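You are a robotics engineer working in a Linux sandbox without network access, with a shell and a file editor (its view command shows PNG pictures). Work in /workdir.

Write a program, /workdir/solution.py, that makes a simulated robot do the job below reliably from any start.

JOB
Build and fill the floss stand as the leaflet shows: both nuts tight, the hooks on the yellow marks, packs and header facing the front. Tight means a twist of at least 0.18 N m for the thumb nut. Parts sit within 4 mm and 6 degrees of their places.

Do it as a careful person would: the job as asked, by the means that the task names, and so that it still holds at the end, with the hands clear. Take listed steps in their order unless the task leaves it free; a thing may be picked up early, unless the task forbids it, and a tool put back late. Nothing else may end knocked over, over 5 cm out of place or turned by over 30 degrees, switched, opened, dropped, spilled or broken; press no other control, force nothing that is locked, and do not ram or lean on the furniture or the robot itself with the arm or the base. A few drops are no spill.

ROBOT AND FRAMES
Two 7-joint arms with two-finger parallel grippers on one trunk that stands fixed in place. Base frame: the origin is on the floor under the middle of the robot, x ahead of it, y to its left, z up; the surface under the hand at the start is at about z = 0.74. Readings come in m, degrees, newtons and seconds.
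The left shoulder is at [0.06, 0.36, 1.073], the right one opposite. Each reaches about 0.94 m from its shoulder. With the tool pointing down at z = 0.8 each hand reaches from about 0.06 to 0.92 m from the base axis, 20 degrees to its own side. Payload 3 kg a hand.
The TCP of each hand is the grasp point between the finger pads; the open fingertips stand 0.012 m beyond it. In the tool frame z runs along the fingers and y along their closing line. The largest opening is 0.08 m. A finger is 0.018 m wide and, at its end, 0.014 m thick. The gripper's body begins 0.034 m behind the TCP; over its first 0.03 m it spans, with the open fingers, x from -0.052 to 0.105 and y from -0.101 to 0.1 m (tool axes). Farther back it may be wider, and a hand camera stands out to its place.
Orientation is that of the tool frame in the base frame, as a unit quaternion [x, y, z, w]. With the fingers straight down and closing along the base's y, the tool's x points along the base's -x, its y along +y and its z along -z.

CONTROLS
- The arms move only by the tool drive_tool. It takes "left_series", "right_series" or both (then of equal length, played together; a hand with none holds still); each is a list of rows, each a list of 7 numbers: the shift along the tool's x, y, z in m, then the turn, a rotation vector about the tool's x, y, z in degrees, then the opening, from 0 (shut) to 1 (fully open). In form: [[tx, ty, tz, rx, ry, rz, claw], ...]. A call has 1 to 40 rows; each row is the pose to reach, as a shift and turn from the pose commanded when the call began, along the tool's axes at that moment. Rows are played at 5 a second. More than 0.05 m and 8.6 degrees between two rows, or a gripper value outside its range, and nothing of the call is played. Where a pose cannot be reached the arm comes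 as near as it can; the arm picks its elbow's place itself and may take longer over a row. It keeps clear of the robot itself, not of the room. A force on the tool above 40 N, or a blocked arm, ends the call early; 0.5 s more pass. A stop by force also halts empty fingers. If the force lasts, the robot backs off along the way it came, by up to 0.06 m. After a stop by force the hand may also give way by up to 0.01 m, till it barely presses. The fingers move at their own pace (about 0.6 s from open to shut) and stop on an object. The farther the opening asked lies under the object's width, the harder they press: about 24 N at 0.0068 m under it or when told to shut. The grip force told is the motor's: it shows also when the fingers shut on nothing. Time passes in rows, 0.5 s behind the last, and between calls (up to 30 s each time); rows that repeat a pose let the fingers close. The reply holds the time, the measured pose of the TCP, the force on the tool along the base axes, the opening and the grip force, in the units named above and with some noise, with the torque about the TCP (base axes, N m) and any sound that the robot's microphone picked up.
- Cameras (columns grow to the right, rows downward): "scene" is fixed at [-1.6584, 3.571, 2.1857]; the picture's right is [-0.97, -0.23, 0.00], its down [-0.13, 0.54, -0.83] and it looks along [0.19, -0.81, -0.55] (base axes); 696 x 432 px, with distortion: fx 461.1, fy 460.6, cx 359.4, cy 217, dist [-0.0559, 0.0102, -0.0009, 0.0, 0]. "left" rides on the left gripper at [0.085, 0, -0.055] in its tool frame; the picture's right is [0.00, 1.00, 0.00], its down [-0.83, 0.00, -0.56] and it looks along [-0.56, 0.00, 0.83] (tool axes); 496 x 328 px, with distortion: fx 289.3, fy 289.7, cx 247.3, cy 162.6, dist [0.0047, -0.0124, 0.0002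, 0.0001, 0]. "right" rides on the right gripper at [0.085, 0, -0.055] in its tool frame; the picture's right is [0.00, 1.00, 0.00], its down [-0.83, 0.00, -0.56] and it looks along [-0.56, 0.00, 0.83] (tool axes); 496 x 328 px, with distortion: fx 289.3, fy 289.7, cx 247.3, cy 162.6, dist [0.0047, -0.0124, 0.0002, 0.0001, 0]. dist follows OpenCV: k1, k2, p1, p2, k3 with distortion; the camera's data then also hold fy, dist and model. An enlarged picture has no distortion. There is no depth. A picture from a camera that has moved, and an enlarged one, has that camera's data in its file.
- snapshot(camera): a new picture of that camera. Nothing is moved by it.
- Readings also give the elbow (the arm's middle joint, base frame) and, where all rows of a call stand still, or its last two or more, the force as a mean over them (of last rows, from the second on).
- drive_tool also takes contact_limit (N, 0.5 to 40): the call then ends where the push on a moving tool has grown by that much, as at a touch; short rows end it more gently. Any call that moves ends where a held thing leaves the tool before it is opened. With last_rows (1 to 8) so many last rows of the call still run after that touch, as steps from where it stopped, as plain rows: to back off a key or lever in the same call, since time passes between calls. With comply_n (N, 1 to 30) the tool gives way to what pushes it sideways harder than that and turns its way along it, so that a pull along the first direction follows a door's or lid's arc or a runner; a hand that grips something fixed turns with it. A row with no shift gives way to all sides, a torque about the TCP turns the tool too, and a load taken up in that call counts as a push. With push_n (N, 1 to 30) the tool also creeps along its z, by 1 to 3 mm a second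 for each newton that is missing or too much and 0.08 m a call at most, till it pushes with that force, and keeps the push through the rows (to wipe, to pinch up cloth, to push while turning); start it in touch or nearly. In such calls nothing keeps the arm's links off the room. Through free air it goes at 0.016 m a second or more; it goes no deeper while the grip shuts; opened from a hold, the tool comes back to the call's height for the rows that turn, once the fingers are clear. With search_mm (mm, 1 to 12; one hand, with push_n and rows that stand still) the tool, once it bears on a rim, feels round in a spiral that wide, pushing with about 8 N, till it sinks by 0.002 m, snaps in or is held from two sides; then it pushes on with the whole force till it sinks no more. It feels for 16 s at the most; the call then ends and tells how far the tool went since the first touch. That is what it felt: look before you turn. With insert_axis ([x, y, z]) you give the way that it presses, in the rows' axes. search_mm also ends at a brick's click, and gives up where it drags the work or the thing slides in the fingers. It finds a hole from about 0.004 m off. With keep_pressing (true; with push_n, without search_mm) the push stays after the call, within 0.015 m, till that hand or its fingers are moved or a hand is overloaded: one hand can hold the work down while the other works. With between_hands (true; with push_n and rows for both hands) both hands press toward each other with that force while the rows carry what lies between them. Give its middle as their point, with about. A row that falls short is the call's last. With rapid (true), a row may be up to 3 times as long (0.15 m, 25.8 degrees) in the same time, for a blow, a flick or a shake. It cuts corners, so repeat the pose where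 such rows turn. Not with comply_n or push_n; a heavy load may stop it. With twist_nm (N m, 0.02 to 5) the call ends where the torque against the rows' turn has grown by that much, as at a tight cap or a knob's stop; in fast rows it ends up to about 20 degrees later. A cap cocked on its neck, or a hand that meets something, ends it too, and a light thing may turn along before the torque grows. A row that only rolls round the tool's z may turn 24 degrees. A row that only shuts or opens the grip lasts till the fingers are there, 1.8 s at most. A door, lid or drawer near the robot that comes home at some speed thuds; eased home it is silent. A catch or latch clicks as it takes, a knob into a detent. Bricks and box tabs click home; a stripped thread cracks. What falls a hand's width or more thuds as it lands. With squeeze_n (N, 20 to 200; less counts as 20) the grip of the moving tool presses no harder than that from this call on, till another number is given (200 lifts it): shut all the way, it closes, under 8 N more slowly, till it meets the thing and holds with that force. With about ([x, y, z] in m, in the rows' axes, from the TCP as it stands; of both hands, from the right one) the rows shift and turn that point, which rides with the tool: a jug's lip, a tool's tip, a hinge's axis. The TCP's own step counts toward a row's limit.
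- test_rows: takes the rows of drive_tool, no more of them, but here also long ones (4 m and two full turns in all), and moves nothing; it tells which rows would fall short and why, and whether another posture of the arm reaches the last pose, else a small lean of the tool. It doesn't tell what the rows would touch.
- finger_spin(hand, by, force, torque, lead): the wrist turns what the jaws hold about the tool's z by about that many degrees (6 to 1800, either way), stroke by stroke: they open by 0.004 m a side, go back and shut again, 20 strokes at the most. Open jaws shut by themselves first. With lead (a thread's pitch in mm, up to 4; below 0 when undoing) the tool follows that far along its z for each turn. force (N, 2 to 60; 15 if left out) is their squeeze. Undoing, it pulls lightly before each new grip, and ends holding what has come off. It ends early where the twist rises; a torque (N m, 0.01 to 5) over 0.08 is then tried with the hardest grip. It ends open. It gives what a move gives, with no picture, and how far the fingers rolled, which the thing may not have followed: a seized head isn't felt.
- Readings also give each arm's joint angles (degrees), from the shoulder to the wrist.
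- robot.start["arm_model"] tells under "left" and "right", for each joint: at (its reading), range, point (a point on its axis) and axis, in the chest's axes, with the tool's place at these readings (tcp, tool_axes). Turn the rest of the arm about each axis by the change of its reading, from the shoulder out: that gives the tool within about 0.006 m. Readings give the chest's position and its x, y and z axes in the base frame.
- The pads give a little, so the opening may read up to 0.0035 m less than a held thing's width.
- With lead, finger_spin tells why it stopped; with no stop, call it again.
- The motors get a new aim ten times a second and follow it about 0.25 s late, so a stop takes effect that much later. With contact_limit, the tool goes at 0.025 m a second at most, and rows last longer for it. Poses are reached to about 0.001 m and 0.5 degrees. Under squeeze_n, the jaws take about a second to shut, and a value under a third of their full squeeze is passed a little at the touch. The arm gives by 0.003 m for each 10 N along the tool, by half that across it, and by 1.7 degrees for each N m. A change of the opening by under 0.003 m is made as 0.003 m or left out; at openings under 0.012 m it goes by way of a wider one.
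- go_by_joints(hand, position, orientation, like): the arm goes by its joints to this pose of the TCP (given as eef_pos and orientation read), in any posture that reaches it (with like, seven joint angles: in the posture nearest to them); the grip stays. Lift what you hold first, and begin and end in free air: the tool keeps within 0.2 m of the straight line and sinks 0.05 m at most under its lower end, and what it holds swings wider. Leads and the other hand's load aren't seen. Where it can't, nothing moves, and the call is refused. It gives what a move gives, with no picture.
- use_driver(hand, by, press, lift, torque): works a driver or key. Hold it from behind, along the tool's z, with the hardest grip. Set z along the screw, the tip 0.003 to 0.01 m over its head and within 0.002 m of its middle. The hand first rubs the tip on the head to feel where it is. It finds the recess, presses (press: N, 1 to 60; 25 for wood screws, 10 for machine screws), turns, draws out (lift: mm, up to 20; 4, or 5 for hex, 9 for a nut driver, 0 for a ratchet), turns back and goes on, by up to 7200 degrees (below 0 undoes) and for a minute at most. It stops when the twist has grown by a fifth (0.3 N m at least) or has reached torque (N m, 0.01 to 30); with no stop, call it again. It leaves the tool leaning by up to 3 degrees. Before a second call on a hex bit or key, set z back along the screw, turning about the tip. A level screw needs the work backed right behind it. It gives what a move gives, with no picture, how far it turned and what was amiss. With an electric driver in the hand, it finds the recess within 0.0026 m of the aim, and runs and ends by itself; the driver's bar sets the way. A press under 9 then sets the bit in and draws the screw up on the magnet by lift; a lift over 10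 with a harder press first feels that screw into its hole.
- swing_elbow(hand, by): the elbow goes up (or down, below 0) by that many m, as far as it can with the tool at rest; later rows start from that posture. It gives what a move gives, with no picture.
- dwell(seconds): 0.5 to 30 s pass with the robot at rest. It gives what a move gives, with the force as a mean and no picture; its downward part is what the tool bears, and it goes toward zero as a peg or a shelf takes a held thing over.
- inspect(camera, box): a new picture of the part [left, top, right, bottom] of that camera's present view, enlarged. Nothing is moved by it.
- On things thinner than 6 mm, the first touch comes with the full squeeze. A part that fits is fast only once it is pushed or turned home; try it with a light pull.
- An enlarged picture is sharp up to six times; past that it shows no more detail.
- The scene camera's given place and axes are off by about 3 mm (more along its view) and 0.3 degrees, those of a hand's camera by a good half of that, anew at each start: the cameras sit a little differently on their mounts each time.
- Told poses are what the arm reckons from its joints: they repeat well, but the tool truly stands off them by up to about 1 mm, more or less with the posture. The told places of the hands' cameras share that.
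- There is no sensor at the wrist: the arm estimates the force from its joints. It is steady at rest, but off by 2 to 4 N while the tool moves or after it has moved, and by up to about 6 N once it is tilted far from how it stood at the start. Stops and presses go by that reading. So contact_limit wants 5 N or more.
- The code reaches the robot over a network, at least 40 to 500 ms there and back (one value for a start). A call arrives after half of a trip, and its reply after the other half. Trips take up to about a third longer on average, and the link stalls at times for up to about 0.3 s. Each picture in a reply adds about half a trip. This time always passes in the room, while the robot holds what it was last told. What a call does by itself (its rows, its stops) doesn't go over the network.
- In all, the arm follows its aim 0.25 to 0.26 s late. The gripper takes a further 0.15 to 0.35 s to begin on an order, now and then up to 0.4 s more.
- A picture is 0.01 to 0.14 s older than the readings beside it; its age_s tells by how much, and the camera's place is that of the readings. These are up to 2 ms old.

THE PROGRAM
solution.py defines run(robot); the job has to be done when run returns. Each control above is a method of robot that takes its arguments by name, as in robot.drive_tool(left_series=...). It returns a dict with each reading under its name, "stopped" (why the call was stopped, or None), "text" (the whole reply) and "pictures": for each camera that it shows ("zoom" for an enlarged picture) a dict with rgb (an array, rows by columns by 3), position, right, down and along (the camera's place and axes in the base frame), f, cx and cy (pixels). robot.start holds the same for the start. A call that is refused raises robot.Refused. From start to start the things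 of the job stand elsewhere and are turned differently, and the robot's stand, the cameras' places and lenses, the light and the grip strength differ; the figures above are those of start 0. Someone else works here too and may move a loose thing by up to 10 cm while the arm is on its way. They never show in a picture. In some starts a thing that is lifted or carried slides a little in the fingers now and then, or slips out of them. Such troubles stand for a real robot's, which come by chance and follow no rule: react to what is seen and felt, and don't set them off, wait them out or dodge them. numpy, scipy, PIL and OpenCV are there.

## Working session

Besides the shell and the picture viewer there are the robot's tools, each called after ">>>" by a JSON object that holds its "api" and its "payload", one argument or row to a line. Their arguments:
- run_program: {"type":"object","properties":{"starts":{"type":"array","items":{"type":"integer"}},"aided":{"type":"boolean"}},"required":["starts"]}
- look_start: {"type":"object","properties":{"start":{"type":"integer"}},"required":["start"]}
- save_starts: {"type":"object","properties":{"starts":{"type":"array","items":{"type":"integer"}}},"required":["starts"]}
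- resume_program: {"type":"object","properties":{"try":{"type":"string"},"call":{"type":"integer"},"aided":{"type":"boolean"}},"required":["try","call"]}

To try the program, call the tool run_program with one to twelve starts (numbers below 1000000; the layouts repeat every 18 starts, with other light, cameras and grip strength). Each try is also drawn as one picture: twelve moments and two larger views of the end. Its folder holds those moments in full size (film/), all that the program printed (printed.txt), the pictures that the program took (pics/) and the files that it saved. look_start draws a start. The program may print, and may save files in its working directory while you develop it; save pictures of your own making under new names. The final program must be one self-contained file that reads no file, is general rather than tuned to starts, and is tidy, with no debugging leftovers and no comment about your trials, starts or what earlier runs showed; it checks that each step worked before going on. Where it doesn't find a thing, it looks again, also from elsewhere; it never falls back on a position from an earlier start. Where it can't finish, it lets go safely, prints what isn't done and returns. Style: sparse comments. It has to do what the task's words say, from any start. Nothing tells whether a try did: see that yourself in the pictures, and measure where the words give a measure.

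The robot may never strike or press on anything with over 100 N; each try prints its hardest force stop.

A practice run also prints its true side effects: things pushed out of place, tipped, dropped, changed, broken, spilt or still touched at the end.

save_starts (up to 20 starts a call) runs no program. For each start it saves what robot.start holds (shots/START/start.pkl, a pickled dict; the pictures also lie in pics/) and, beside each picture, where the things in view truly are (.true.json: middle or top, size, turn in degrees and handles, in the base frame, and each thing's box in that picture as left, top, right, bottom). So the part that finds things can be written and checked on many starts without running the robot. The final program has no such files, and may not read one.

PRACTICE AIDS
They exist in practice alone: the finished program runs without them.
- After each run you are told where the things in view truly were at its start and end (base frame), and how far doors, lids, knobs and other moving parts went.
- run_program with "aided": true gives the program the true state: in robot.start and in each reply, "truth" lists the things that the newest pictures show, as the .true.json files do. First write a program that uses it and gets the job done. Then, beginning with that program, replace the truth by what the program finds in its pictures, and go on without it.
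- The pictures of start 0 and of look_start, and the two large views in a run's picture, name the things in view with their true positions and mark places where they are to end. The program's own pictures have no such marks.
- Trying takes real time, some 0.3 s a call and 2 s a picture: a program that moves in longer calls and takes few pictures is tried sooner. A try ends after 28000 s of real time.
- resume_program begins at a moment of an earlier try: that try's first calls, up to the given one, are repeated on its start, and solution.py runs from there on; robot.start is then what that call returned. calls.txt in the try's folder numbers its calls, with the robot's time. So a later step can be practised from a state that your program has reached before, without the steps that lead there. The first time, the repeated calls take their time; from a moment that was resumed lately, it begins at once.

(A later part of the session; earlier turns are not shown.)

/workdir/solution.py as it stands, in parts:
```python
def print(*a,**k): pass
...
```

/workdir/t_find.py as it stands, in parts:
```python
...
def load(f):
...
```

```bash
cd /workdir && ls -la && cat vis.py
```

```text
total 96
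drwxr-xr-x  7 agent agent  4096 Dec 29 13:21 .
drwxr-xr-x 22 root  root   4096 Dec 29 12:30 ..
-rw-r--r--  1 agent agent   878 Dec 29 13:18 body.py
-rw-r--r--  1 agent agent  3480 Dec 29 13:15 bundle.py
-rw-r--r--  1 agent agent  4611 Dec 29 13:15 dims.py
-rw-r--r--  1 agent agent  2677 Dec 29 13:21 fing.py
-rw-r--r--  1 agent agent  1783 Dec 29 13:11 kin.py
-rw-r--r--  1 agent agent  2934 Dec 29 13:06 lib0.py
-rw-r--r--  1 agent agent   591 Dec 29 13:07 mont.py
-rw-r--r--  1 agent agent  4391 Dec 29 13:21 parts.py
drwxr-xr-x  2 agent agent  4096 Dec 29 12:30 pics
drwxr-xr-x 20 agent agent  4096 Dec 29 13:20 runs
drwxr-xr-x 20 agent agent  4096 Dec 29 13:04 shots
-rw-r--r--  1 agent agent  3836 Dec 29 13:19 solution.py
drwxr-xr-x  3 agent agent  4096 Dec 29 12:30 start0
-rw-r--r--  1 agent agent  2386 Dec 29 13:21 t_find.py
drwxr-xr-x  2 agent agent  4096 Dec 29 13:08 v
-rw-r--r--  1 agent agent 14210 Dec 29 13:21 vis.py
import cv2
import numpy as np
from scipy.spatial.transform import Rotation

MM = 0.001
BINS = 12
COLOURS = ("dark", "pale", "green", "yellow", "pink", "blue")


def unit(v):
    v = np.asarray(v, float)
    return v / np.maximum(np.linalg.norm(v, axis=-1, keepdims=True), 1e-12)


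def pose(p=(0, 0, 0), R=None):
    T = np.eye(4)
    T[:3, 3] = p
    if R is not None:
        T[:3, :3] = R
    return T


def turn(axis, degrees):
    return pose(R=Rotation.from_euler(axis, degrees, degrees=True).as_matrix())


def shift(x=0.0, y=0.0, z=0.0):
    return pose(np.array([x, y, z]) * MM)


def twist(d):
    return pose(d[:3], Rotation.from_rotvec(d[3:]).as_matrix())


def untwist(T):
    return np.r_[T[:3, 3], Rotation.from_matrix(T[:3, :3]).as_rotvec()]


def apply(T, P):
    return np.asarray(P) @ T[:3, :3].T + T[:3, 3]


inv = np.linalg.inv


class Shape:
    """Edges, solids and coloured spots of a rigid part, given in mm."""

    def __init__(self):
        self.edges, self.solids, self.spots = [], [], []

    def line(self, a, b, radius=0.0):
        self.edges.append(np.r_[a, b, radius] * MM)
        return self

    def loop(self, points):
        for a, b in zip(points, np.roll(points, 1, axis=0)):
            self.line(a, b)
        return self

    def rect(self, x, y, z):
        spans = [np.broadcast_to(s, 2) for s in (x, y, z)]
        first = next(i for i in range(3) if spans[i][0] != spans[i][1])
        return self.loop([[spans[i][a if i == first else b] for i in range(3)]
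                          for a, b in ((0, 0), (1, 0), (1, 1), (0, 1))])

    def rod(self, a, b, radius):
        return self.line(a, b, radius).line(a, b, -radius)

    def solid(self, x, y, z):
        limits = np.r_[x[1], y[1], z[1], -x[0], -y[0], -z[0]] * MM
        self.solids.append(np.c_[np.vstack([np.eye(3), -np.eye(3)]), limits])
        return self

    def box(self, x, y, z, foot=True):
        self.solid(x, y, z).rect(x, y, z[1])
        if foot:
            self.rect(x, y, z[0])
        for a in x:
            for b in y:
                self.line((a, b, z[0]), (a, b, z[1]))
        return self

    def drum(self, radius, z, sides=24):
        ring = np.array([[np.cos(a), np.sin(a), 0] for a in np.arange(sides) * 2 * np.pi / sides])
        walls = np.c_[unit(ring + np.roll(ring, 1, axis=0)), np.full(sides, radius * np.cos(np.pi / sides) * MM)]
        self.solids.append(np.vstack([walls, [0, 0, 1, z[1] * MM], [0, 0, -1, -z[0] * MM]]))
        for height in z:
            self.loop(ring * radius + [0, 0, height])
        return self.rod((0, 0, z[0]), (0, 0, z[1]), radius)

    def paint(self, colour, xs, ys, zs):
        self.spots += [(colour, np.array([x, y, z]) * MM)
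                       for x in np.ravel(xs) for y in np.ravel(ys) for z in np.ravel(zs)]
        return self

    def add(self, other, T):
        self.edges += [np.r_[apply(T, e[:3]), apply(T, e[3:6]), e[6]] for e in other.edges]
        for s in other.solids:
            normals = s[:, :3] @ T[:3, :3].T
            self.solids.append(np.c_[normals, s[:, 3] + normals @ T[:3, 3]])
        self.spots += [(colour, apply(T, p)) for colour, p in other.spots]
        return self

    def hides(self, T, P, eye):
        P, eye = apply(inv(T), P), apply(inv(T), eye)
        hidden = np.zeros(len(P), bool)
        for s in self.solids:
            room = s[:, 3] - 0.12 * MM - P @ s[:, :3].T
            rate = (eye - P) @ s[:, :3].T
            t = room / np.where(np.abs(rate) < 1e-12, 1e-12, rate)
            enter = np.where(rate < -1e-12, t, 0).max(1).clip(0)
            hidden |= enter < np.where(rate >= -1e-12, t, 1).min(1).clip(None, 1)
        return hidden


class View:
    """A picture with its camera's pose (axes: right, down, along)."""

    def __init__(self, picture, T, blockers=()):
        self.T = T
        self.f, self.centre = picture["f"], np.array([picture["cx"], picture["cy"]])
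        self.rgb = picture["rgb"]
        self.size = np.array(self.rgb.shape[1::-1])
        self.image = cv2.GaussianBlur(self.rgb.astype(np.float32), (0, 0), 0.8)
        self.blockers = list(blockers)
        self.maps = {}

    def project(self, P):
        q = (P - self.T[:3, 3]) @ self.T[:3, :3]
        return q[..., :2] / np.maximum(q[..., 2:], 1e-3) * self.f + self.centre

    def sees(self, P, things, margin=3):
        uv = self.project(P)
        seen = ((uv > margin) & (uv < self.size - 1 - margin)).all(-1)
        for shape, T in [*things, *self.blockers]:
            seen[seen] = ~shape.hides(T, P[seen], self.T[:3, 3])
        return seen

    def outline(self, shape, T, others=(), gap=5.0, margin=3):
        """Visible points on the edges, their normals in the picture and their edges' numbers."""
        E = np.array(shape.edges)
        A, B = apply(T, E[:, :3]), apply(T, E[:, 3:6])
        length = np.linalg.norm(self.project(A) - self.project(B), axis=1)
        counts = np.clip(np.round(length / gap), length > 1.5, 150).astype(int)
        edge = np.repeat(np.arange(len(E)), counts)
        t = (np.arange(len(edge)) - np.repeat(np.cumsum(counts) - counts, counts) + 0.5) / counts[edge]
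        along = unit(B - A)[edge]
        P = A[edge] + t[:, None] * (B - A)[edge]
        P += E[edge, 6:] * unit(np.cross(along, P - self.T[:3, 3]))
        seen = self.sees(P, [(shape, T), *others], margin)
        P, along, edge = P[seen], along[seen], edge[seen]
        d = unit(self.project(P + along * 1e-4) - self.project(P))
        return P, np.c_[-d[:, 1], d[:, 0]], edge

    def edge_maps(self, slack):
        """For each direction, how surely an edge lies within slack pixels."""
        if 0 not in self.maps:
            image = cv2.GaussianBlur(self.image, (0, 0), 0.8)
            level = image.mean(2, keepdims=True) + 40
            gx, gy = (cv2.Sobel(image, cv2.CV_32F, *d) / 8 / level for d in ((1, 0), (0, 1)))
            xx, xy, yy = (cv2.GaussianBlur(m.mean(2), (0, 0), 0.7) for m in (gx * gx, gx * gy, gy * gy))
            strength = np.sqrt(np.hypot(xx - yy, 2 * xy))
            floor = 3 * np.median(strength) + 0.003
            angle = 0.5 * np.arctan2(2 * xy, xx - yy)
            sure = strength ** 2 / (strength ** 2 + floor ** 2) * (0.6 + 0.4 * strength / (strength + 4 * floor))
            self.maps[0] = np.array([sure * np.cos(angle - k * np.pi / BINS) ** 12 for k in range(BINS)], np.float32)
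        slack = int(round(slack))
        if slack not in self.maps:
            disc = cv2.getStructuringElement(cv2.MORPH_ELLIPSE, (2 * slack + 1,) * 2)
            self.maps[slack] = np.array([cv2.GaussianBlur(cv2.dilate(cv2.blur(m, (3, 3)), disc), (0, 0), 0.5 * slack)
                                         for m in self.maps[0]])
        return self.maps[slack]

    def colour_maps(self):
        """How well each pixel fits each of COLOURS, after balancing on the grey table."""
        if "colour" not in self.maps:
            pixels = self.image[::4, ::4].reshape(-1, 3)
            grey = np.ptp(pixels, axis=1) < 0.35 * pixels.max(1)
            r, g, b = np.moveaxis(self.image / np.median(pixels[grey], axis=0) + 0.03, 2, 0)
            top = np.maximum(np.maximum(r, g), b)
            tint = 1 - np.minimum(np.minimum(r, g), b) / top
            margins = dict(dark=np.minimum(0.62 - top, 0.4 - tint), pale=np.minimum(top - 0.66, 0.3 - tint),
                           green=1 - np.maximum(r, b) / g - 0.14, yellow=np.minimum(1 - b / g - 0.3, r / g - 0.9),
                           pink=np.minimum(1 - g / r - 0.2, b / g - 0.9), blue=1 - r / b - 0.3)
            self.maps["colour"] = np.array([np.clip(0.5 + margins[c] / 0.16, 0, 1) for c in COLOURS], np.float32)
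        return self.maps["colour"]

    def lookup(self, maps, layers, P):
        uv = np.rint(self.project(P)).astype(int)
        inside = ((uv >= 0) & (uv < self.size)).all(-1)
        uv[~inside] = 0
        return maps[layers, uv[..., 1], uv[..., 0]] * inside

    def match(self, P, normal, edge, reach):
        """Offsets (pixels) from the points to the picture's edges along their normals, and their weights."""
        steps = np.arange(-reach - 2, reach + 2.01, 0.5)
        line = self.project(P)[:, None] + steps[:, None] * normal[:, None]
        side = np.c_[normal[:, 1], -normal[:, 0]][:, None]
        profile = sum(cv2.remap(self.image, (line + k * side).astype(np.float32), None, cv2.INTER_LINEAR,
                                borderMode=cv2.BORDER_REPLICATE) for k in (-1.5, 0, 1.5)) / 3
        slope = profile[:, 2:] - profile[:, :-2]
        index = np.arange(len(P))
        near = [np.clip(index + k, 0, len(P) - 1) for k in (-1, 1)]
        slope = (slope + sum(slope[np.where(edge[n] == edge, n, index)] for n in near)) / 3
        g = np.sqrt((slope ** 2).mean(2))
        steps = steps[2:-2]
        left, mid, right = g[:, :-2], g[:, 1:-1], g[:, 2:]
        floor = 0.008 * (profile.mean((1, 2))[:, None] + 40)
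        merit = (mid >= left) * (mid > right) * np.sqrt(np.maximum(mid / floor - 0.5, 0)) * np.exp(-(steps / reach) ** 2)
        k = merit.argmax(1)
        a, b, c = left[index, k], mid[index, k], right[index, k]
        offset = steps[k] + 0.25 * (a - c) / np.minimum(a - 2 * b + c, -1e-6)
        weight = (merit[index, k] > 0) * b ** 2 / (b ** 2 + (1.5 * floor[:, 0]) ** 2)
        return np.clip(offset, -reach - 2, reach + 2), weight


def direction_bins(normal):
    return np.rint(np.arctan2(normal[:, 1], normal[:, 0]) / np.pi * BINS).astype(int) % BINS


def thinned(count, most):
    return np.unique(np.linspace(0, count - 1, min(count, most)).astype(int))


def jacobian(view, P, normal, frame):
    """Pixels that each point moves along its normal for a small twist of the frame."""
    axes = frame[:3, :3].T
    moves = np.concatenate([np.broadcast_to(axes[:, None], (3, *P.shape)),
                            np.cross(axes[:, None], P - frame[:3, 3])])
    return ((view.project(P + 1e-5 * moves) - view.project(P)) * normal).sum(2).T / 1e-5


def explore(shape, T, views, sigma, frame, others):
    """The twist of the frame that best lays the outline on the pictures' edges, by random search."""
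    sets = []
    for view in views:
        P, normal, _ = view.outline(shape, T, others)
        if len(P) >= 5:
            keep = thinned(len(P), 160)
            P, normal = P[keep], normal[keep]
            spread = np.linalg.norm(jacobian(view, P, normal, frame) * sigma, axis=1).mean()
            sets.append((view, apply(inv(frame), P), direction_bins(normal), spread))
    if not sets:
        return np.zeros(6)
    random = np.random.default_rng(0)
    best, scale = np.zeros((1, 6)), 1.3
    while True:
        tries = np.vstack([best, best[random.integers(len(best), size=1500)] + random.normal(size=(1500, 6)) * scale])
        d = tries * sigma
        R = frame[:3, :3] @ Rotation.from_rotvec(d[:, 3:]).as_matrix()
        origin = apply(frame, d[:, :3])
        score = -0.004 * (tries ** 2).sum(1)
        for view, local, bins, spread in sets:
            P = local @ R.transpose(0, 2, 1) + origin[:, None]
            maps = view.edge_maps(np.clip(0.2 * spread * scale, 1, 8))
            score += view.lookup(maps, bins, P).sum(1) / sum(len(s[1]) for s in sets)
        best = tries[np.argsort(-score)[:40]]
        if scale * max(s[3] for s in sets) < 2:
            return best[0] * sigma
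        scale *= 0.5


def fit(shape, T, views, sigma, frame=None, others=(), wide=True):
    """Pose near T that the pictures show, and the least share of edges found in a picture.

    sigma is the doubt in T: mm along and degrees about the axes of frame (the part's own if None)."""
    frame = T if frame is None else frame
    sigma = np.maximum(sigma, 1e-4) * np.r_[[MM] * 3, [np.pi / 180] * 3]
    d = explore(shape, T, views, sigma, frame, others) if wide else np.zeros(6)
    rest = inv(frame) @ T
    shares = []
    for reach in (4, 3, 2, 2):
        here = frame @ twist(d)
        rows, shares = [], []
        for view in views:
            P, normal, edge = view.outline(shape, here @ rest, others, gap=3.0)
            if len(P) >= 8:
                offset, weight = view.match(P, normal, edge, reach)
                J = jacobian(view, P, normal, pose(here[:3, 3], frame[:3, :3]))
                rows.append(np.c_[J, offset, weight])
                shares.append(np.mean((np.abs(offset) < 1.3) * np.minimum(1.25 * weight, 1)))
        if not rows:
            return T, 0.0
        rows = np.vstack(rows)
        J, offset, weight = rows[:, :6], rows[:, 6], rows[:, 7]
        step = np.zeros(6)
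        for _ in range(6):
            w = weight / (1 + ((J @ step - offset) / (0.35 * reach)) ** 2) ** 2 / 1.5 ** 2
            step = np.linalg.solve(J.T @ (J * w[:, None]) + np.diag(sigma ** -2), J.T @ (w * offset) - d / sigma ** 2)
        d = d + step
    return frame @ twist(d) @ rest, min(shares)


def search(shape, view, height, xs, ys, yaws, count=1):
    """Best upright poses of a shape within ranges of x and y, with their scores."""
    grid = np.array(np.meshgrid(np.arange(*xs, 4 * MM), np.arange(*ys, 4 * MM), [0.0])).reshape(3, -1).T
    middle = grid.mean(0)
    layers = np.array([COLOURS.index(colour) for colour, _ in shape.spots])
    spots = np.array([p for _, p in shape.spots])
    colours, edges = view.colour_maps(), view.edge_maps(2)
    found = []
    for yaw in yaws:
        T = pose(middle + [0, 0, height]) @ turn("z", yaw)
        hits = view.lookup(colours, layers, apply(T, spots) + (grid - middle)[:, None])
        tint = np.exp(np.mean([np.log(hits[:, layers == k].mean(1) + 0.02) for k in set(layers)], axis=0))
        for k in np.argsort(-tint)[:count * 40]:
            found.append((tint[k], pose(grid[k] - middle) @ T))
    scored = []
    for tint, T in sorted(found, key=lambda f: -f[0])[:300]:
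        P, normal, _ = view.outline(shape, T, gap=4.0)
        if len(P) > 5:
            scored.append((tint * view.lookup(edges, direction_bins(normal), P).mean() ** 0.5, T))
    best = []
    for score, T in sorted(scored, key=lambda s: -s[0]):
        if len(best) < count and all(np.linalg.norm(T[:3, 3] - B[:3, 3]) > 25 * MM for _, B in best):
            best.append((score, T))
    return best
```

```bash
cd /workdir && cat parts.py && cat lib0.py && cat kin.py && cat t_find.py
```

```text
# The parts, in mm. In place on the stand, x runs to the back, y to the left and z up.

def both(half, middle=0.0):
    return (middle - half, middle + half)


def base_shape():
    s = Shape().box((-105, 25), both(150), (0, 7.8)).rect((-99, -73.5), both(100.2), 7.8)
    for y in both(125):
        s.box(both(12), both(12, y), (7.8, 48)).rect(both(7.8), both(7.8, y), 48)
    s.paint("green", (-96, -76), np.linspace(-95, 95, 7), 8)
    return s.paint("pale", (-65, -30), np.linspace(-130, 130, 5), 8).paint("pale", -86, (-110, 110), 8)


def post_shape(foot=0):
    s = Shape().box(both(7.5), both(7.5), (foot, 140))
    return s.rod((0, 0, 140), (0, 0, 169.5), 2.93).solid(both(2.5), both(2.5), (140, 171))


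def bar_shape():
    s = Shape().box(both(8), both(140), (0, 20))
    for y in both(125):
        s.rect(both(3.6), both(3.6, y), 20)
    for y in (-75, 0, 75):
        s.rect(both(8), y - 12, (0, 20)).rect(both(8), y + 12, (0, 20)).paint("yellow", (-4, 4), (y - 7, y + 7), 20)
    for y in both(37.5):
        s.box((-4.8, -2.9), both(6, y), (20, 38), False).box((2.9, 4.8), both(6, y), (20, 38), False)
    return s.paint("green", (-4, 4), (-135, -112, -95, -55, -20, 20, 55, 95, 112, 135), 20)


def nut_shape(spun=False):
    s = Shape().drum(13.8, (5, 16)) if spun else Shape().drum(14, (5, 16), 12)
    s.loop([[3.4 * np.cos(a), 3.4 * np.sin(a), 16] for a in np.arange(8) * np.pi / 4])
    return s.paint("dark", (-7, 0, 7), (-7, 0, 7), 14).paint("pale", (-28, 0, 28), (-24, 24), 10).paint("pale", (-28, 28), 0, 10)


def hook_shape():
    s = Shape().box((-10.5, -7.5), both(12), (2, 25), False).box((-10.5, 10.5), both(12), (0, 2), False)
    for sign in (-1, 1):
        s.solid(sorted((8.5 * sign, 10.5 * sign)), both(12), (-20, 0.5)).rect(10.5 * sign, both(12), (-20, 2))
        for y in both(12):
            s.line((8.5 * sign, y, 0), (8.5 * sign, y, -16))
    s.rod((-14, 0, WIRE_Z), WIRE_BEND, 2).rod(WIRE_BEND, WIRE_TIP, 2)
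    return s.line(WIRE_TIP - [0.5, 1.5, 0], WIRE_TIP - [0.5, -1.5, 0])


def pack_shape(colour):
    s = Shape().solid(both(0.5), both(28), (0, 112)).rect(0, both(28), (0, 112)).rect(0, both(8), (96, 104))
    s.solid((-14.5, 0), both(22), (19, 70))
    return s.paint(colour, 0, (-22, -14, 14, 22), (96, 102, 108)).paint(colour, -13, (-12, 12), (32, 58))


def header_shape():
    s = Shape().box(both(1.25), both(90), (0, 80))
    return s.paint("green", -1, np.linspace(-85, 85, 7), (36, 75))


def holder_shape(x, y, height):
    s = Shape().box(x, both(y), (0, height))
    s.paint("dark", x[0], np.linspace(5 - y, y - 5, 7), height / 2).paint("dark", x[0] + 5, (5 - y, y - 5), height)
    return s.paint("pale", x[0] - 10, np.linspace(-y, y, 5), 0).paint("pale", x[0] + 15, both(y + 14), 0)


def finger_shape(width):
    """The edges of the pads that the hand's own camera sees well, and the solids of the hand."""
    s = Shape().solid(both(20), both(101), (-110, -34))
    for sign in (-1, 1):
        def y(depth):
            return sign * (width / 2 / MM + depth)
        s.line((8.95, y(9.32), -3.8), (8.95, y(9.32), 9)).line((-7.5, y(8.37), -4.83), (8, y(8.37), -4.83))
        s.line((-8.55, y(1), -4.83), (-8.55, y(7), -4.83)).line((8.95, y(1), -4.83), (8.95, y(7), -4.83))
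        s.line((6.65, y(1), 12), (6.65, y(8), 12)).line((-8.55, y(0), -4.3), (-8.55, y(0), 0.5))
        s.solid(both(10), sorted((y(-0.3), y(15))), (-6.5, 12.5)).solid(both(12), sorted((y(7), y(26))), (-34, -6))
    return s


WIRE_Z = -12.0
WIRE_BEND, WIRE_TIP = np.array([-74.5, 0, WIRE_Z]), np.array([-86.7, 0, -7.5])
BASE, POST, BAR, HOOK, HEADER = base_shape(), post_shape(), bar_shape(), hook_shape(), header_shape()
NUT, SPUN_NUT = nut_shape(), nut_shape(spun=True)
PACK_COLOURS = ("green", "blue", "pink")  # from left to right, as on the leaflet
PACKS = {colour: pack_shape(colour) for colour in PACK_COLOURS}

POST_BLOCK = holder_shape(both(30), 60, 36).paint("dark", (-20, 20), (-52, 0, 52), 36)
HOOK_HOLDER = holder_shape((-42, 18), 95, 12).box(both(7.5), both(90), (12, 40)).paint("dark", 0, (-84, -31, 31, 84), 38)
PACK_HOLDER = holder_shape(both(30), 117.5, 20)
HEADER_HOLDER = holder_shape(both(25), 102.5, 20)
POST_SEATS = [shift(0, y, 6) for y in (-33, 33)]
HOOK_SEATS = [shift(0, y, 40.6) @ turn("y", -4) for y in (-62, 0, 62)]
PACK_SEATS = [shift(0, y, 4) @ turn("y", -1) for y in (-80, 0, 80)]
HEADER_SEAT = shift(0, 0, 4)
import numpy as np, cv2, pickle, json
from scipy.spatial.transform import Rotation as Rot

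DOWN = np.array([[-1.,0,0],[0,1,0],[0,0,-1]])
def rz(d): return Rot.from_euler('z', d, degrees=True).as_matrix()
def ry(d): return Rot.from_euler('y', d, degrees=True).as_matrix()
def rx(d): return Rot.from_euler('x', d, degrees=True).as_matrix()
def ori(yaw=0, pitch=0, roll=0):
    # pitch>0: fingers point forward
    return rz(yaw) @ ry(-pitch) @ rx(roll) @ DOWN

class Bot:
    def __init__(s, robot):
        s.r = robot; s.last = robot.start; s.n=0
        s.p={};s.R={};s.g={}
        for h in ('left','right'):
            s.sync(h); s.g[h]=min(1,s.last[h+'_width']/0.08)
    def sync(s,h):
        s.p[h]=np.array(s.last[h+'_eef_pos']); s.R[h]=Rot.from_quat(s.last[h+'_orientation']).as_matrix()
    def move(s,h,p=None,R=None,g=None,step=0.04,hold=0,**kw):
        p=s.p[h] if p is None else np.array(p,float); R=s.R[h] if R is None else R
        g=s.g[h] if g is None else g
        d=s.R[h].T@(p-s.p[h]); rv=Rot.from_matrix(s.R[h].T@R).as_rotvec(degrees=True)
        n=int(max(1,np.ceil(np.linalg.norm(d)/step),np.ceil(np.linalg.norm(rv)/8)))
        rows=[[*(d*(i/n)),*(rv*(i/n)),g] for i in range(1,n+1)]
        rows+= [rows[-1]]*hold
        rows=[[float(x) for x in r] for r in rows]
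        s.last=s.r.drive_tool(**{h+'_series':rows},**kw)
        s.g[h]=g
        if s.last['stopped']:
            print('STOPPED',s.last['stopped']); s.sync(h)
        else:
            s.p[h]=p;s.R[h]=R
        e=np.array(s.last[h+'_eef_pos'])-p
        print(h,'move',np.round(p,4),'err',np.round(e*1000,1),'F',s.last[h+'_ft_force'],'w',s.last[h+'_width'], 'j',s.last[h+'_joint angles'])
        return s.last
    def save(s,name,pic):
        cv2.imwrite(name+'.png',pic['rgb'][::-1,::-1,::-1]); pickle.dump(pic,open(name+'.pkl','wb'))
    def snap(s,h,name):
        r=s.r.snapshot(camera=h); s.save(name,r['pictures'][h]); return r
    def zoom(s,h,box,name):
        r=s.r.inspect(camera=h,box=[int(b) for b in box]); s.save(name,r['pictures']['zoom']); return r

def project(pic,P):
    d=np.atleast_2d(P)-pic['position']
    z=d@pic['along']
    return np.stack([pic['cx']+pic['f']*(d@pic['right'])/z, pic['cy']+pic['f']*(d@pic['down'])/z],-1)
CAM=np.array([0.085,0,-0.055])
def campic(b,h):
    R=b.R[h];p=b.p[h]
    return dict(position=p+R@CAM,right=R@[0,1,0],down=R@[-0.826,0,-0.564],along=R@[-0.564,0,0.826],f=289.3,cx=247.3,cy=162.6)
def zoom_at(b,h,P,width,name):
    c=campic(b,h); u=project(c,P)[0]; z=(np.array(P)-c['position'])@c['along']
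    w=max(width/z*289.3,82)/2; hh=w*324/496
    u[0]=np.clip(u[0],w,496-w);u[1]=np.clip(u[1],hh,328-hh)
    return b.zoom(h,[u[0]-w,u[1]-hh,u[0]+w,u[1]+hh],name)
def look(b,h,P,dist,yaw,pitch,off=0):
    R=ori(yaw,pitch); al=R@ry(off)@np.array([-0.564,0,0.826])
    return b.move(h,np.array(P)-al*dist-R@CAM,R)
def find(r,name): return [t for t in r['truth'] if t['name']==name]
import pickle,numpy as np
from scipy.spatial.transform import Rotation as Rot
from scipy.optimize import least_squares
from lib0 import ori,rz,ry,rx
M=pickle.load(open('shots/0/start.pkl','rb'))['arm_model']
def fk(h,q):
    m=M[h];R=np.eye(3);t=np.zeros(3)
    for a,p,q0,qi in zip(m['axis'],m['point'],m['at'],q):
        a=np.array(a);a/=np.linalg.norm(a);Ri=Rot.from_rotvec(a*np.radians(qi-q0)).as_matrix()
        ti=np.array(p)-Ri@p; t=t+R@ti;R=R@Ri
    return R@m['tcp']+t+[0,0,1.073], R@np.array(m['tool_axes']).T
def wrist(h,p,R):
    S=np.array([0.06,0.36 if h=='left' else -0.36,1.073]);d=np.array(p)-0.207*R[:,2]-S
    al=d@R[:,2];return np.hypot(al,np.sqrt(d@d-al*al)-0.088)
def ik(h,p,R,q0=None):
    m=M[h];q0=np.array(m['at']) if q0 is None else q0;rg=np.array(m['range'])
    def f(q):
        a,B=fk(h,q);return np.r_[(a-p)*1000,Rot.from_matrix(B@R.T).as_rotvec(degrees=True)*3,(q-q0)*0.002]
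    r=least_squares(f,np.clip(q0,rg[:,0]+1,rg[:,1]-1),bounds=(rg[:,0],rg[:,1]));return r.x,np.linalg.norm(r.fun[:6])
if __name__=='__main__':
    print(fk('left',[21.6, 60.5, 4.7, 28.5, -12.3, 72.9, 25.3]), wrist('left',[.85,.05,1.08],ori(0,20)))
    print(wrist('right',[.7667,-.125,.8936],ori(0,-15)))
    for n,h,p,R in [('postR','left',[.77,-.125,.93],ori(0,32)),('postfar','left',[.92,.235,.93],ori(-23,32)),('nutL','left',[.77,.125,.94],ori()),('bar','right',[.77,0,.93],ori(90,0)),('bar15','right',[.77,0,.93],ori(90,15)),('barL','left',[.77,0,.93],ori(-90,15)),('hookR','left',[.76,-.066,.94],ori(-90,20)),('packL','right',[.69,.046,.91],ori(90,0)),('packL2','right',[.74,.046,.91],ori(90,15)),('head','right',[.77,0,1.0],ori(90,15)),('headfar','right',[.86,-.3,.82],ori(90,0))]:
        q,e=ik(h,np.array(p),R);print(n,round(wrist(h,p,R),3),q.round(0),round(e,1))
import pickle,glob,time,sys
exec(open('vis.py').read()+open('parts.py').read())
np.set_printoptions(precision=2,suppress=True,linewidth=200)
a=np.arctan2(85,125)
MOUNT=pose((.085,0,-.055),np.array([[0,1,0],[-np.cos(a),0,-np.sin(a)],[-np.sin(a),0,np.cos(a)]]).T)
def tool(r,h):
    p=r['pictures']['zoom'];return pose(p['position'],Rotation.from_matrix(np.array([p['right'],p['down'],p['along']]).T).as_matrix())@inv(MOUNT)
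def load(f):
    d=pickle.load(open(f,'rb'));M={};
    for h in ('left','right'):
        vs=[View(d[h+k]['pictures']['zoom'],MOUNT) for k in ('_f0','_f1')]
        s=finger_shape(0.0799);s.solids=[]
        T,q=fit(s,np.eye(4),vs,(1.3,1.3,2.2,.15,.15,.15),frame=MOUNT)
        M[h]=inv(T)@MOUNT
        if __name__=='__main__':print(h,untwist(inv(MOUNT)@M[h])*[1e3,1e3,1e3,57.3,57.3,57.3],round(q,2),end=' ')
    def view(n,h):
        r=d[n];return View(r['pictures']['zoom'],tool(r,h)@M[h],[(finger_shape(0.08),tool(r,h))])
    truth={}
    for src in [d['start']]+[d[k]['truth'] for k in d if k!='start']:
        for t in src: truth.setdefault(t['name'],{})[tuple(np.round(t['centre'],2))]=t
    return view,truth
if __name__=='__main__':
  for f in sorted(glob.glob('runs/00[78]*/data.pkl')):
    print(f[9:16],end=' ');view,truth=load(f);print()
    L,R,Mi=view('left_over','left'),view('right_over','right'),view('mid','right')
    Y=np.arange(-48,49,4)
    out=''
    for name,s,v,xs,ys,yaws,n,off in [('stand base',BASE,Mi,(.66,.87),(-.1,.1),np.arange(-20,21,2),1,-40),('cross bar',BAR,Mi,(.5,.72),(-.22,.2),np.arange(-30,31,2),1,0),('post block',POST_BLOCK,L,(.7,1.02),(0,.42),Y,1,0),('hook holder',HOOK_HOLDER,L,(.52,.85),(.15,.47),Y,1,-12),('thumb nut',NUT,L,(.55,1.05),(.1,.56),[0],2,0),('pack holder',PACK_HOLDER,R,(.52,.86),(-.47,-.17),Y,1,0),('header holder',Shape().add(HEADER_HOLDER,np.eye(4)).add(HEADER,HEADER_SEAT),R,(.66,1.02),(-.47,-.07),Y,1,0)]:
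        t0=time.time();res=search(s,v,.74,xs,ys,yaws,n+1)
        for sc,T in res[:n]:
            T,q=fit(s,T,[v],(3,3,0,0,0,3))
            c=apply(T,[off*MM,0,0]);ts=list(truth.get(name,{}).values())
            e=min([(np.linalg.norm(c[:2]-t['centre'][:2])*1000,np.degrees(np.arctan2(T[1,0],T[0,0]))-90-t['yaw']) for t in ts],default=(-1,0))
            out+=f'{name[:4]} {sc:.2f}/{res[n][0] if len(res)>n else 0:.2f} q{q:.2f} e{e[0]:.0f},{e[1] if n==1 else 0:.0f}| '
    print('  ',out)
```

View /workdir/start0/pics/000_left.png

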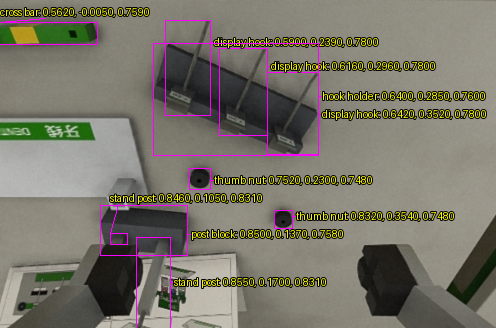

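```bash
cd /workdir && ls runs runs/006_start1 runs/007_start20 v && cat mont.py && cat body.py && python3 -c "
import pickle
d=pickle.load(open('runs/007_start20/data.pkl','rb'))
for t in d['start']: print(t)
s=pickle.load(open('shots/0/start.pkl','rb'))
print(s.keys())
print(s['arm_model']['left'])
"
```

```text
runs:
002_start1
003_start1
004_start1
005_start1
006_start1
007_start20
008_start18
008_start19
008_start21
008_start22
008_start23
008_start24
008_start25
008_start26
008_start27
008_start28
008_start29
008_start30

runs/006_start1:
bar0.pkl
bar0.png
bar1.pkl
bar1.png
bar2.pkl
bar2.png
barend0.pkl
barend0.png
barend1.pkl
barend1.png
barend2.pkl
barend2.png
base0.pkl
base0.png
base1.pkl
base1.png
calls.txt
clip0.pkl
clip0.png
clip1.pkl
clip1.png
clip2.pkl
clip2.png
film
film.png
fing_l0.pkl
fing_l0.png
fing_l1.pkl
fing_l1.png
fing_r.pkl
fing_r.png
fing_r0.pkl
fing_r0.png
fing_r1.pkl
fing_r1.png
head0.pkl
head0.png
head1.pkl
head1.png
headend0.pkl
headend0.png
headend1.pkl
headend1.png
hhold0.pkl
hhold0.png
hhold1.pkl
hhold1.png
hhold2.pkl
hhold2.png
hhold3.pkl
hhold3.png
hook0.pkl
hook0.png
hook1.pkl
hook1.png
hook2.pkl
hook2.png
hook3.pkl
hook3.png
nut0.pkl
nut0.png
nut1.pkl
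nut1.png
pack0.pkl
pack0.png
pack1.pkl
pack1.png
pack2.pkl
pack2.png
phold0.pkl
phold0.png
phold1.pkl
phold1.png
phold2.pkl
phold2.png
pics
post0.pkl
post0.png
post1.pkl
post1.png
printed.txt
ptop0.pkl
ptop0.png
ptop1.pkl
ptop1.png
ptop2.pkl
ptop2.png
saddle0.pkl
saddle0.png
saddle1.pkl
saddle1.png
saddle2.pkl
saddle2.png
saddle3.pkl
saddle3.png
sock0.pkl
sock0.png
sock1.pkl
sock1.png
sock2.pkl
sock2.png
sock3.pkl
sock3.png
solution.py
stud0.pkl
stud0.png
stud1.pkl
stud1.png

runs/007_start20:
calls.txt
data.pkl
film
film.png
pics
printed.txt
solution.py

v:
a.png
all.txt
b.png
c.png
st0.png
st1.png
st2.png
import sys,cv2,numpy as np,os
out=sys.argv[1]; n=int(sys.argv[2]); fs=sys.argv[3:]
ims=[]
for f in fs:
    a=cv2.imread(f); 
    if '/pics/' in f and 'scene' not in f: a=a[::-1,::-1].copy()
    s=min(496/a.shape[1],328/a.shape[0]); 
    if s<0.98: a=cv2.resize(a,None,fx=s,fy=s,interpolation=cv2.INTER_AREA)
    c=np.zeros((330,498,3),np.uint8); c[:a.shape[0],:a.shape[1]]=a[:330,:498]
    cv2.putText(c,os.path.basename(f)[:-4],(4,322),0,0.5,(0,0,255),1); ims.append(c)
while len(ims)%n: ims.append(ims[0]*0)
cv2.imwrite(out,np.vstack([np.hstack(ims[i:i+n]) for i in range(0,len(ims),n)]))
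def run(robot):
    b=Bot(robot)
    out={}
    def z(h,box,name):
        r=robot.inspect(camera=h,box=box); out[name]={k:v for k,v in r.items() if k!='text'}
    b.move('left',[0.555,0.28,1.135],ori(0,0),hold=1)
    b.move('right',[0.555,-0.28,1.135],ori(0,0),hold=1)
    for h in ('left','right'):
        z(h,[0,0,496,328],h+'_over')
        z(h,[70,225,190,328],h+'_f0');z(h,[310,225,430,328],h+'_f1')
    b.move('left',[0.5,0.4,1.135],ori(0,0))
    b.move('right',[0.52,-0.03,1.12],ori(0,-5),hold=1)
    z('right',[0,0,496,328],'mid')
    b.move('right',[0.72,-0.05,1.12],ori(10,22),hold=1)
    z('right',[0,0,496,328],'leaf')
    L=find(out['leaf'],'leaflet')
    if L:
        c=np.array(L[0]['centre']); Rl=rz(L[0]['yaw']+90)
        r=zoom_at(b,'right',c+Rl@[0,0.05,-0.04],0.28,'leafz')
    out['start']=robot.start['truth']
    pickle.dump(out,open('data.pkl','wb'))
{'name': 'stand post', 'centre': [0.855, 0.286, 0.831], 'size': [0.015, 0.015, 0.171], 'yaw': -63.0, 'tilt': 0, 'foot_top_z': [0.746, 0.917]}
{'name': 'stand post', 'centre': [0.885, 0.227, 0.831], 'size': [0.015, 0.015, 0.171], 'yaw': -63.0, 'tilt': 0, 'foot_top_z': [0.746, 0.917]}
{'name': 'cross bar', 'centre': [0.609, -0.001, 0.759], 'size': [0.28, 0.016, 0.038], 'yaw': -81.0, 'tilt': 0, 'foot_top_z': [0.74, 0.778]}
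{'name': 'display hook', 'centre': [0.693, 0.372, 0.78], 'size': [0.024, 0.097, 0.044], 'yaw': -117.0, 'tilt': 4, 'foot_top_z': [0.755, 0.805]}
{'name': 'display hook', 'centre': [0.665, 0.317, 0.78], 'size': [0.024, 0.097, 0.044], 'yaw': -117.0, 'tilt': 4, 'foot_top_z': [0.755, 0.805]}
{'name': 'display hook', 'centre': [0.637, 0.261, 0.78], 'size': [0.024, 0.097, 0.044], 'yaw': -117.0, 'tilt': 4, 'foot_top_z': [0.755, 0.805]}
{'name': 'mint floss pack', 'centre': [0.612, -0.302, 0.8], 'size': [0.056, 0.015, 0.112], 'yaw': -88.0, 'tilt': 1, 'foot_top_z': [0.744, 0.856]}
{'name': 'waxed floss pack', 'centre': [0.615, -0.382, 0.8], 'size': [0.056, 0.015, 0.112], 'yaw': -88.0, 'tilt': 1, 'foot_top_z': [0.744, 0.856]}
{'name': 'berry floss pack', 'centre': [0.61, -0.222, 0.8], 'size': [0.056, 0.015, 0.112], 'yaw': -88.0, 'tilt': 1, 'foot_top_z': [0.744, 0.856]}
{'name': 'header card', 'centre': [0.831, -0.325, 0.784], 'size': [0.18, 0.003, 0.08], 'yaw': -92.0, 'tilt': 0, 'foot_top_z': [0.744, 0.824]}
{'name': 'thumb nut', 'centre': [0.914, 0.386, 0.748], 'size': [0.028, 0.028, 0.016], 'yaw': -116.0, 'tilt': 0, 'foot_top_z': [0.74, 0.756]}
{'name': 'thumb nut', 'centre': [0.849, 0.404, 0.748], 'size': [0.028, 0.028, 0.016], 'yaw': -90.0, 'tilt': 0, 'foot_top_z': [0.74, 0.756]}
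{'name': 'pack holder', 'centre': [0.62, -0.302, 0.75], 'size': [0.235, 0.06, 0.02], 'yaw': -88.0, 'tilt': 0, 'foot_top_z': [0.74, 0.76]}
{'name': 'hook holder', 'centre': [0.689, 0.305, 0.76], 'size': [0.19, 0.06, 0.04], 'yaw': -117.0, 'tilt': 0, 'foot_top_z': [0.74, 0.78]}
{'name': 'header holder', 'centre': [0.831, -0.325, 0.75], 'size': [0.205, 0.05, 0.02], 'yaw': -92.0, 'tilt': 0, 'foot_top_z': [0.74, 0.76]}
{'name': 'stand base', 'centre': [0.725, 0.0, 0.764], 'size': [0.3, 0.13, 0.048], 'yaw': -90.0, 'tilt': 0, 'foot_top_z': [0.74, 0.788]}
dict_keys(['stopped', 'text', 'time_s', 'left_eef_pos', 'left_orientation', 'left_ft_force', 'left_ft_torque', 'left_width', 'left_finger_force', 'left_joint angles', 'left_elbow', 'right_eef_pos', 'right_orientation', 'right_ft_force', 'right_ft_torque', 'right_width', 'right_finger_force', 'right_joint angles', 'right_elbow', 'chest position', 'chest axes', 'pictures', 'arm_model'])
{'at': [4.57, 0.7, 2.0, 125.38, -0.07, 53.84, 6.63], 'range': [[-164.0, 164.0], [-99.0, 99.0], [-164.0, 164.0], [6.0, 174.0], [-164.0, 164.0], [-33.0, 179.0], [-209.0, 119.0]], 'point': [[0.06, 0.36, 0.0], [0.06, 0.36, 0.0], [0.0639, 0.3597, 0.316], [0.1458, 0.3503, 0.315], [0.5024, 0.3091, 0.1555], [0.5024, 0.3091, 0.1555], [0.5899, 0.2991, 0.0486]], 'axis': [[0.0, 0.0, -1.0], [0.0796, 0.9968, 0.0], [-0.0123, 0.001, -0.9999], [0.1144, 0.9934, -0.0004], [-0.8028, 0.0927, 0.589], [0.1151, 0.9934, 0.0006], [-0.0014, -0.0005, 1.0]], 'slides': [False, False, False, False, False, False, False], 'tcp': [0.5901, 0.2991, -0.0514], 'tool_axes': [[-1.0, -0.0002, -0.0014], [-0.0002, 1.0, 0.0005], [0.0014, 0.0005, -1.0]]}
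```

```bash
cd /workdir && R=runs/006_start1 && python3 mont.py v/a.png 3 $R/post0.png $R/stud0.png $R/sock0.png $R/nut0.png $R/barend0.png $R/clip1.png $R/hook1.png $R/saddle1.png $R/hhold0.png $R/pack0.png $R/ptop1.png $R/head0.png
```

```text
(no output)
```

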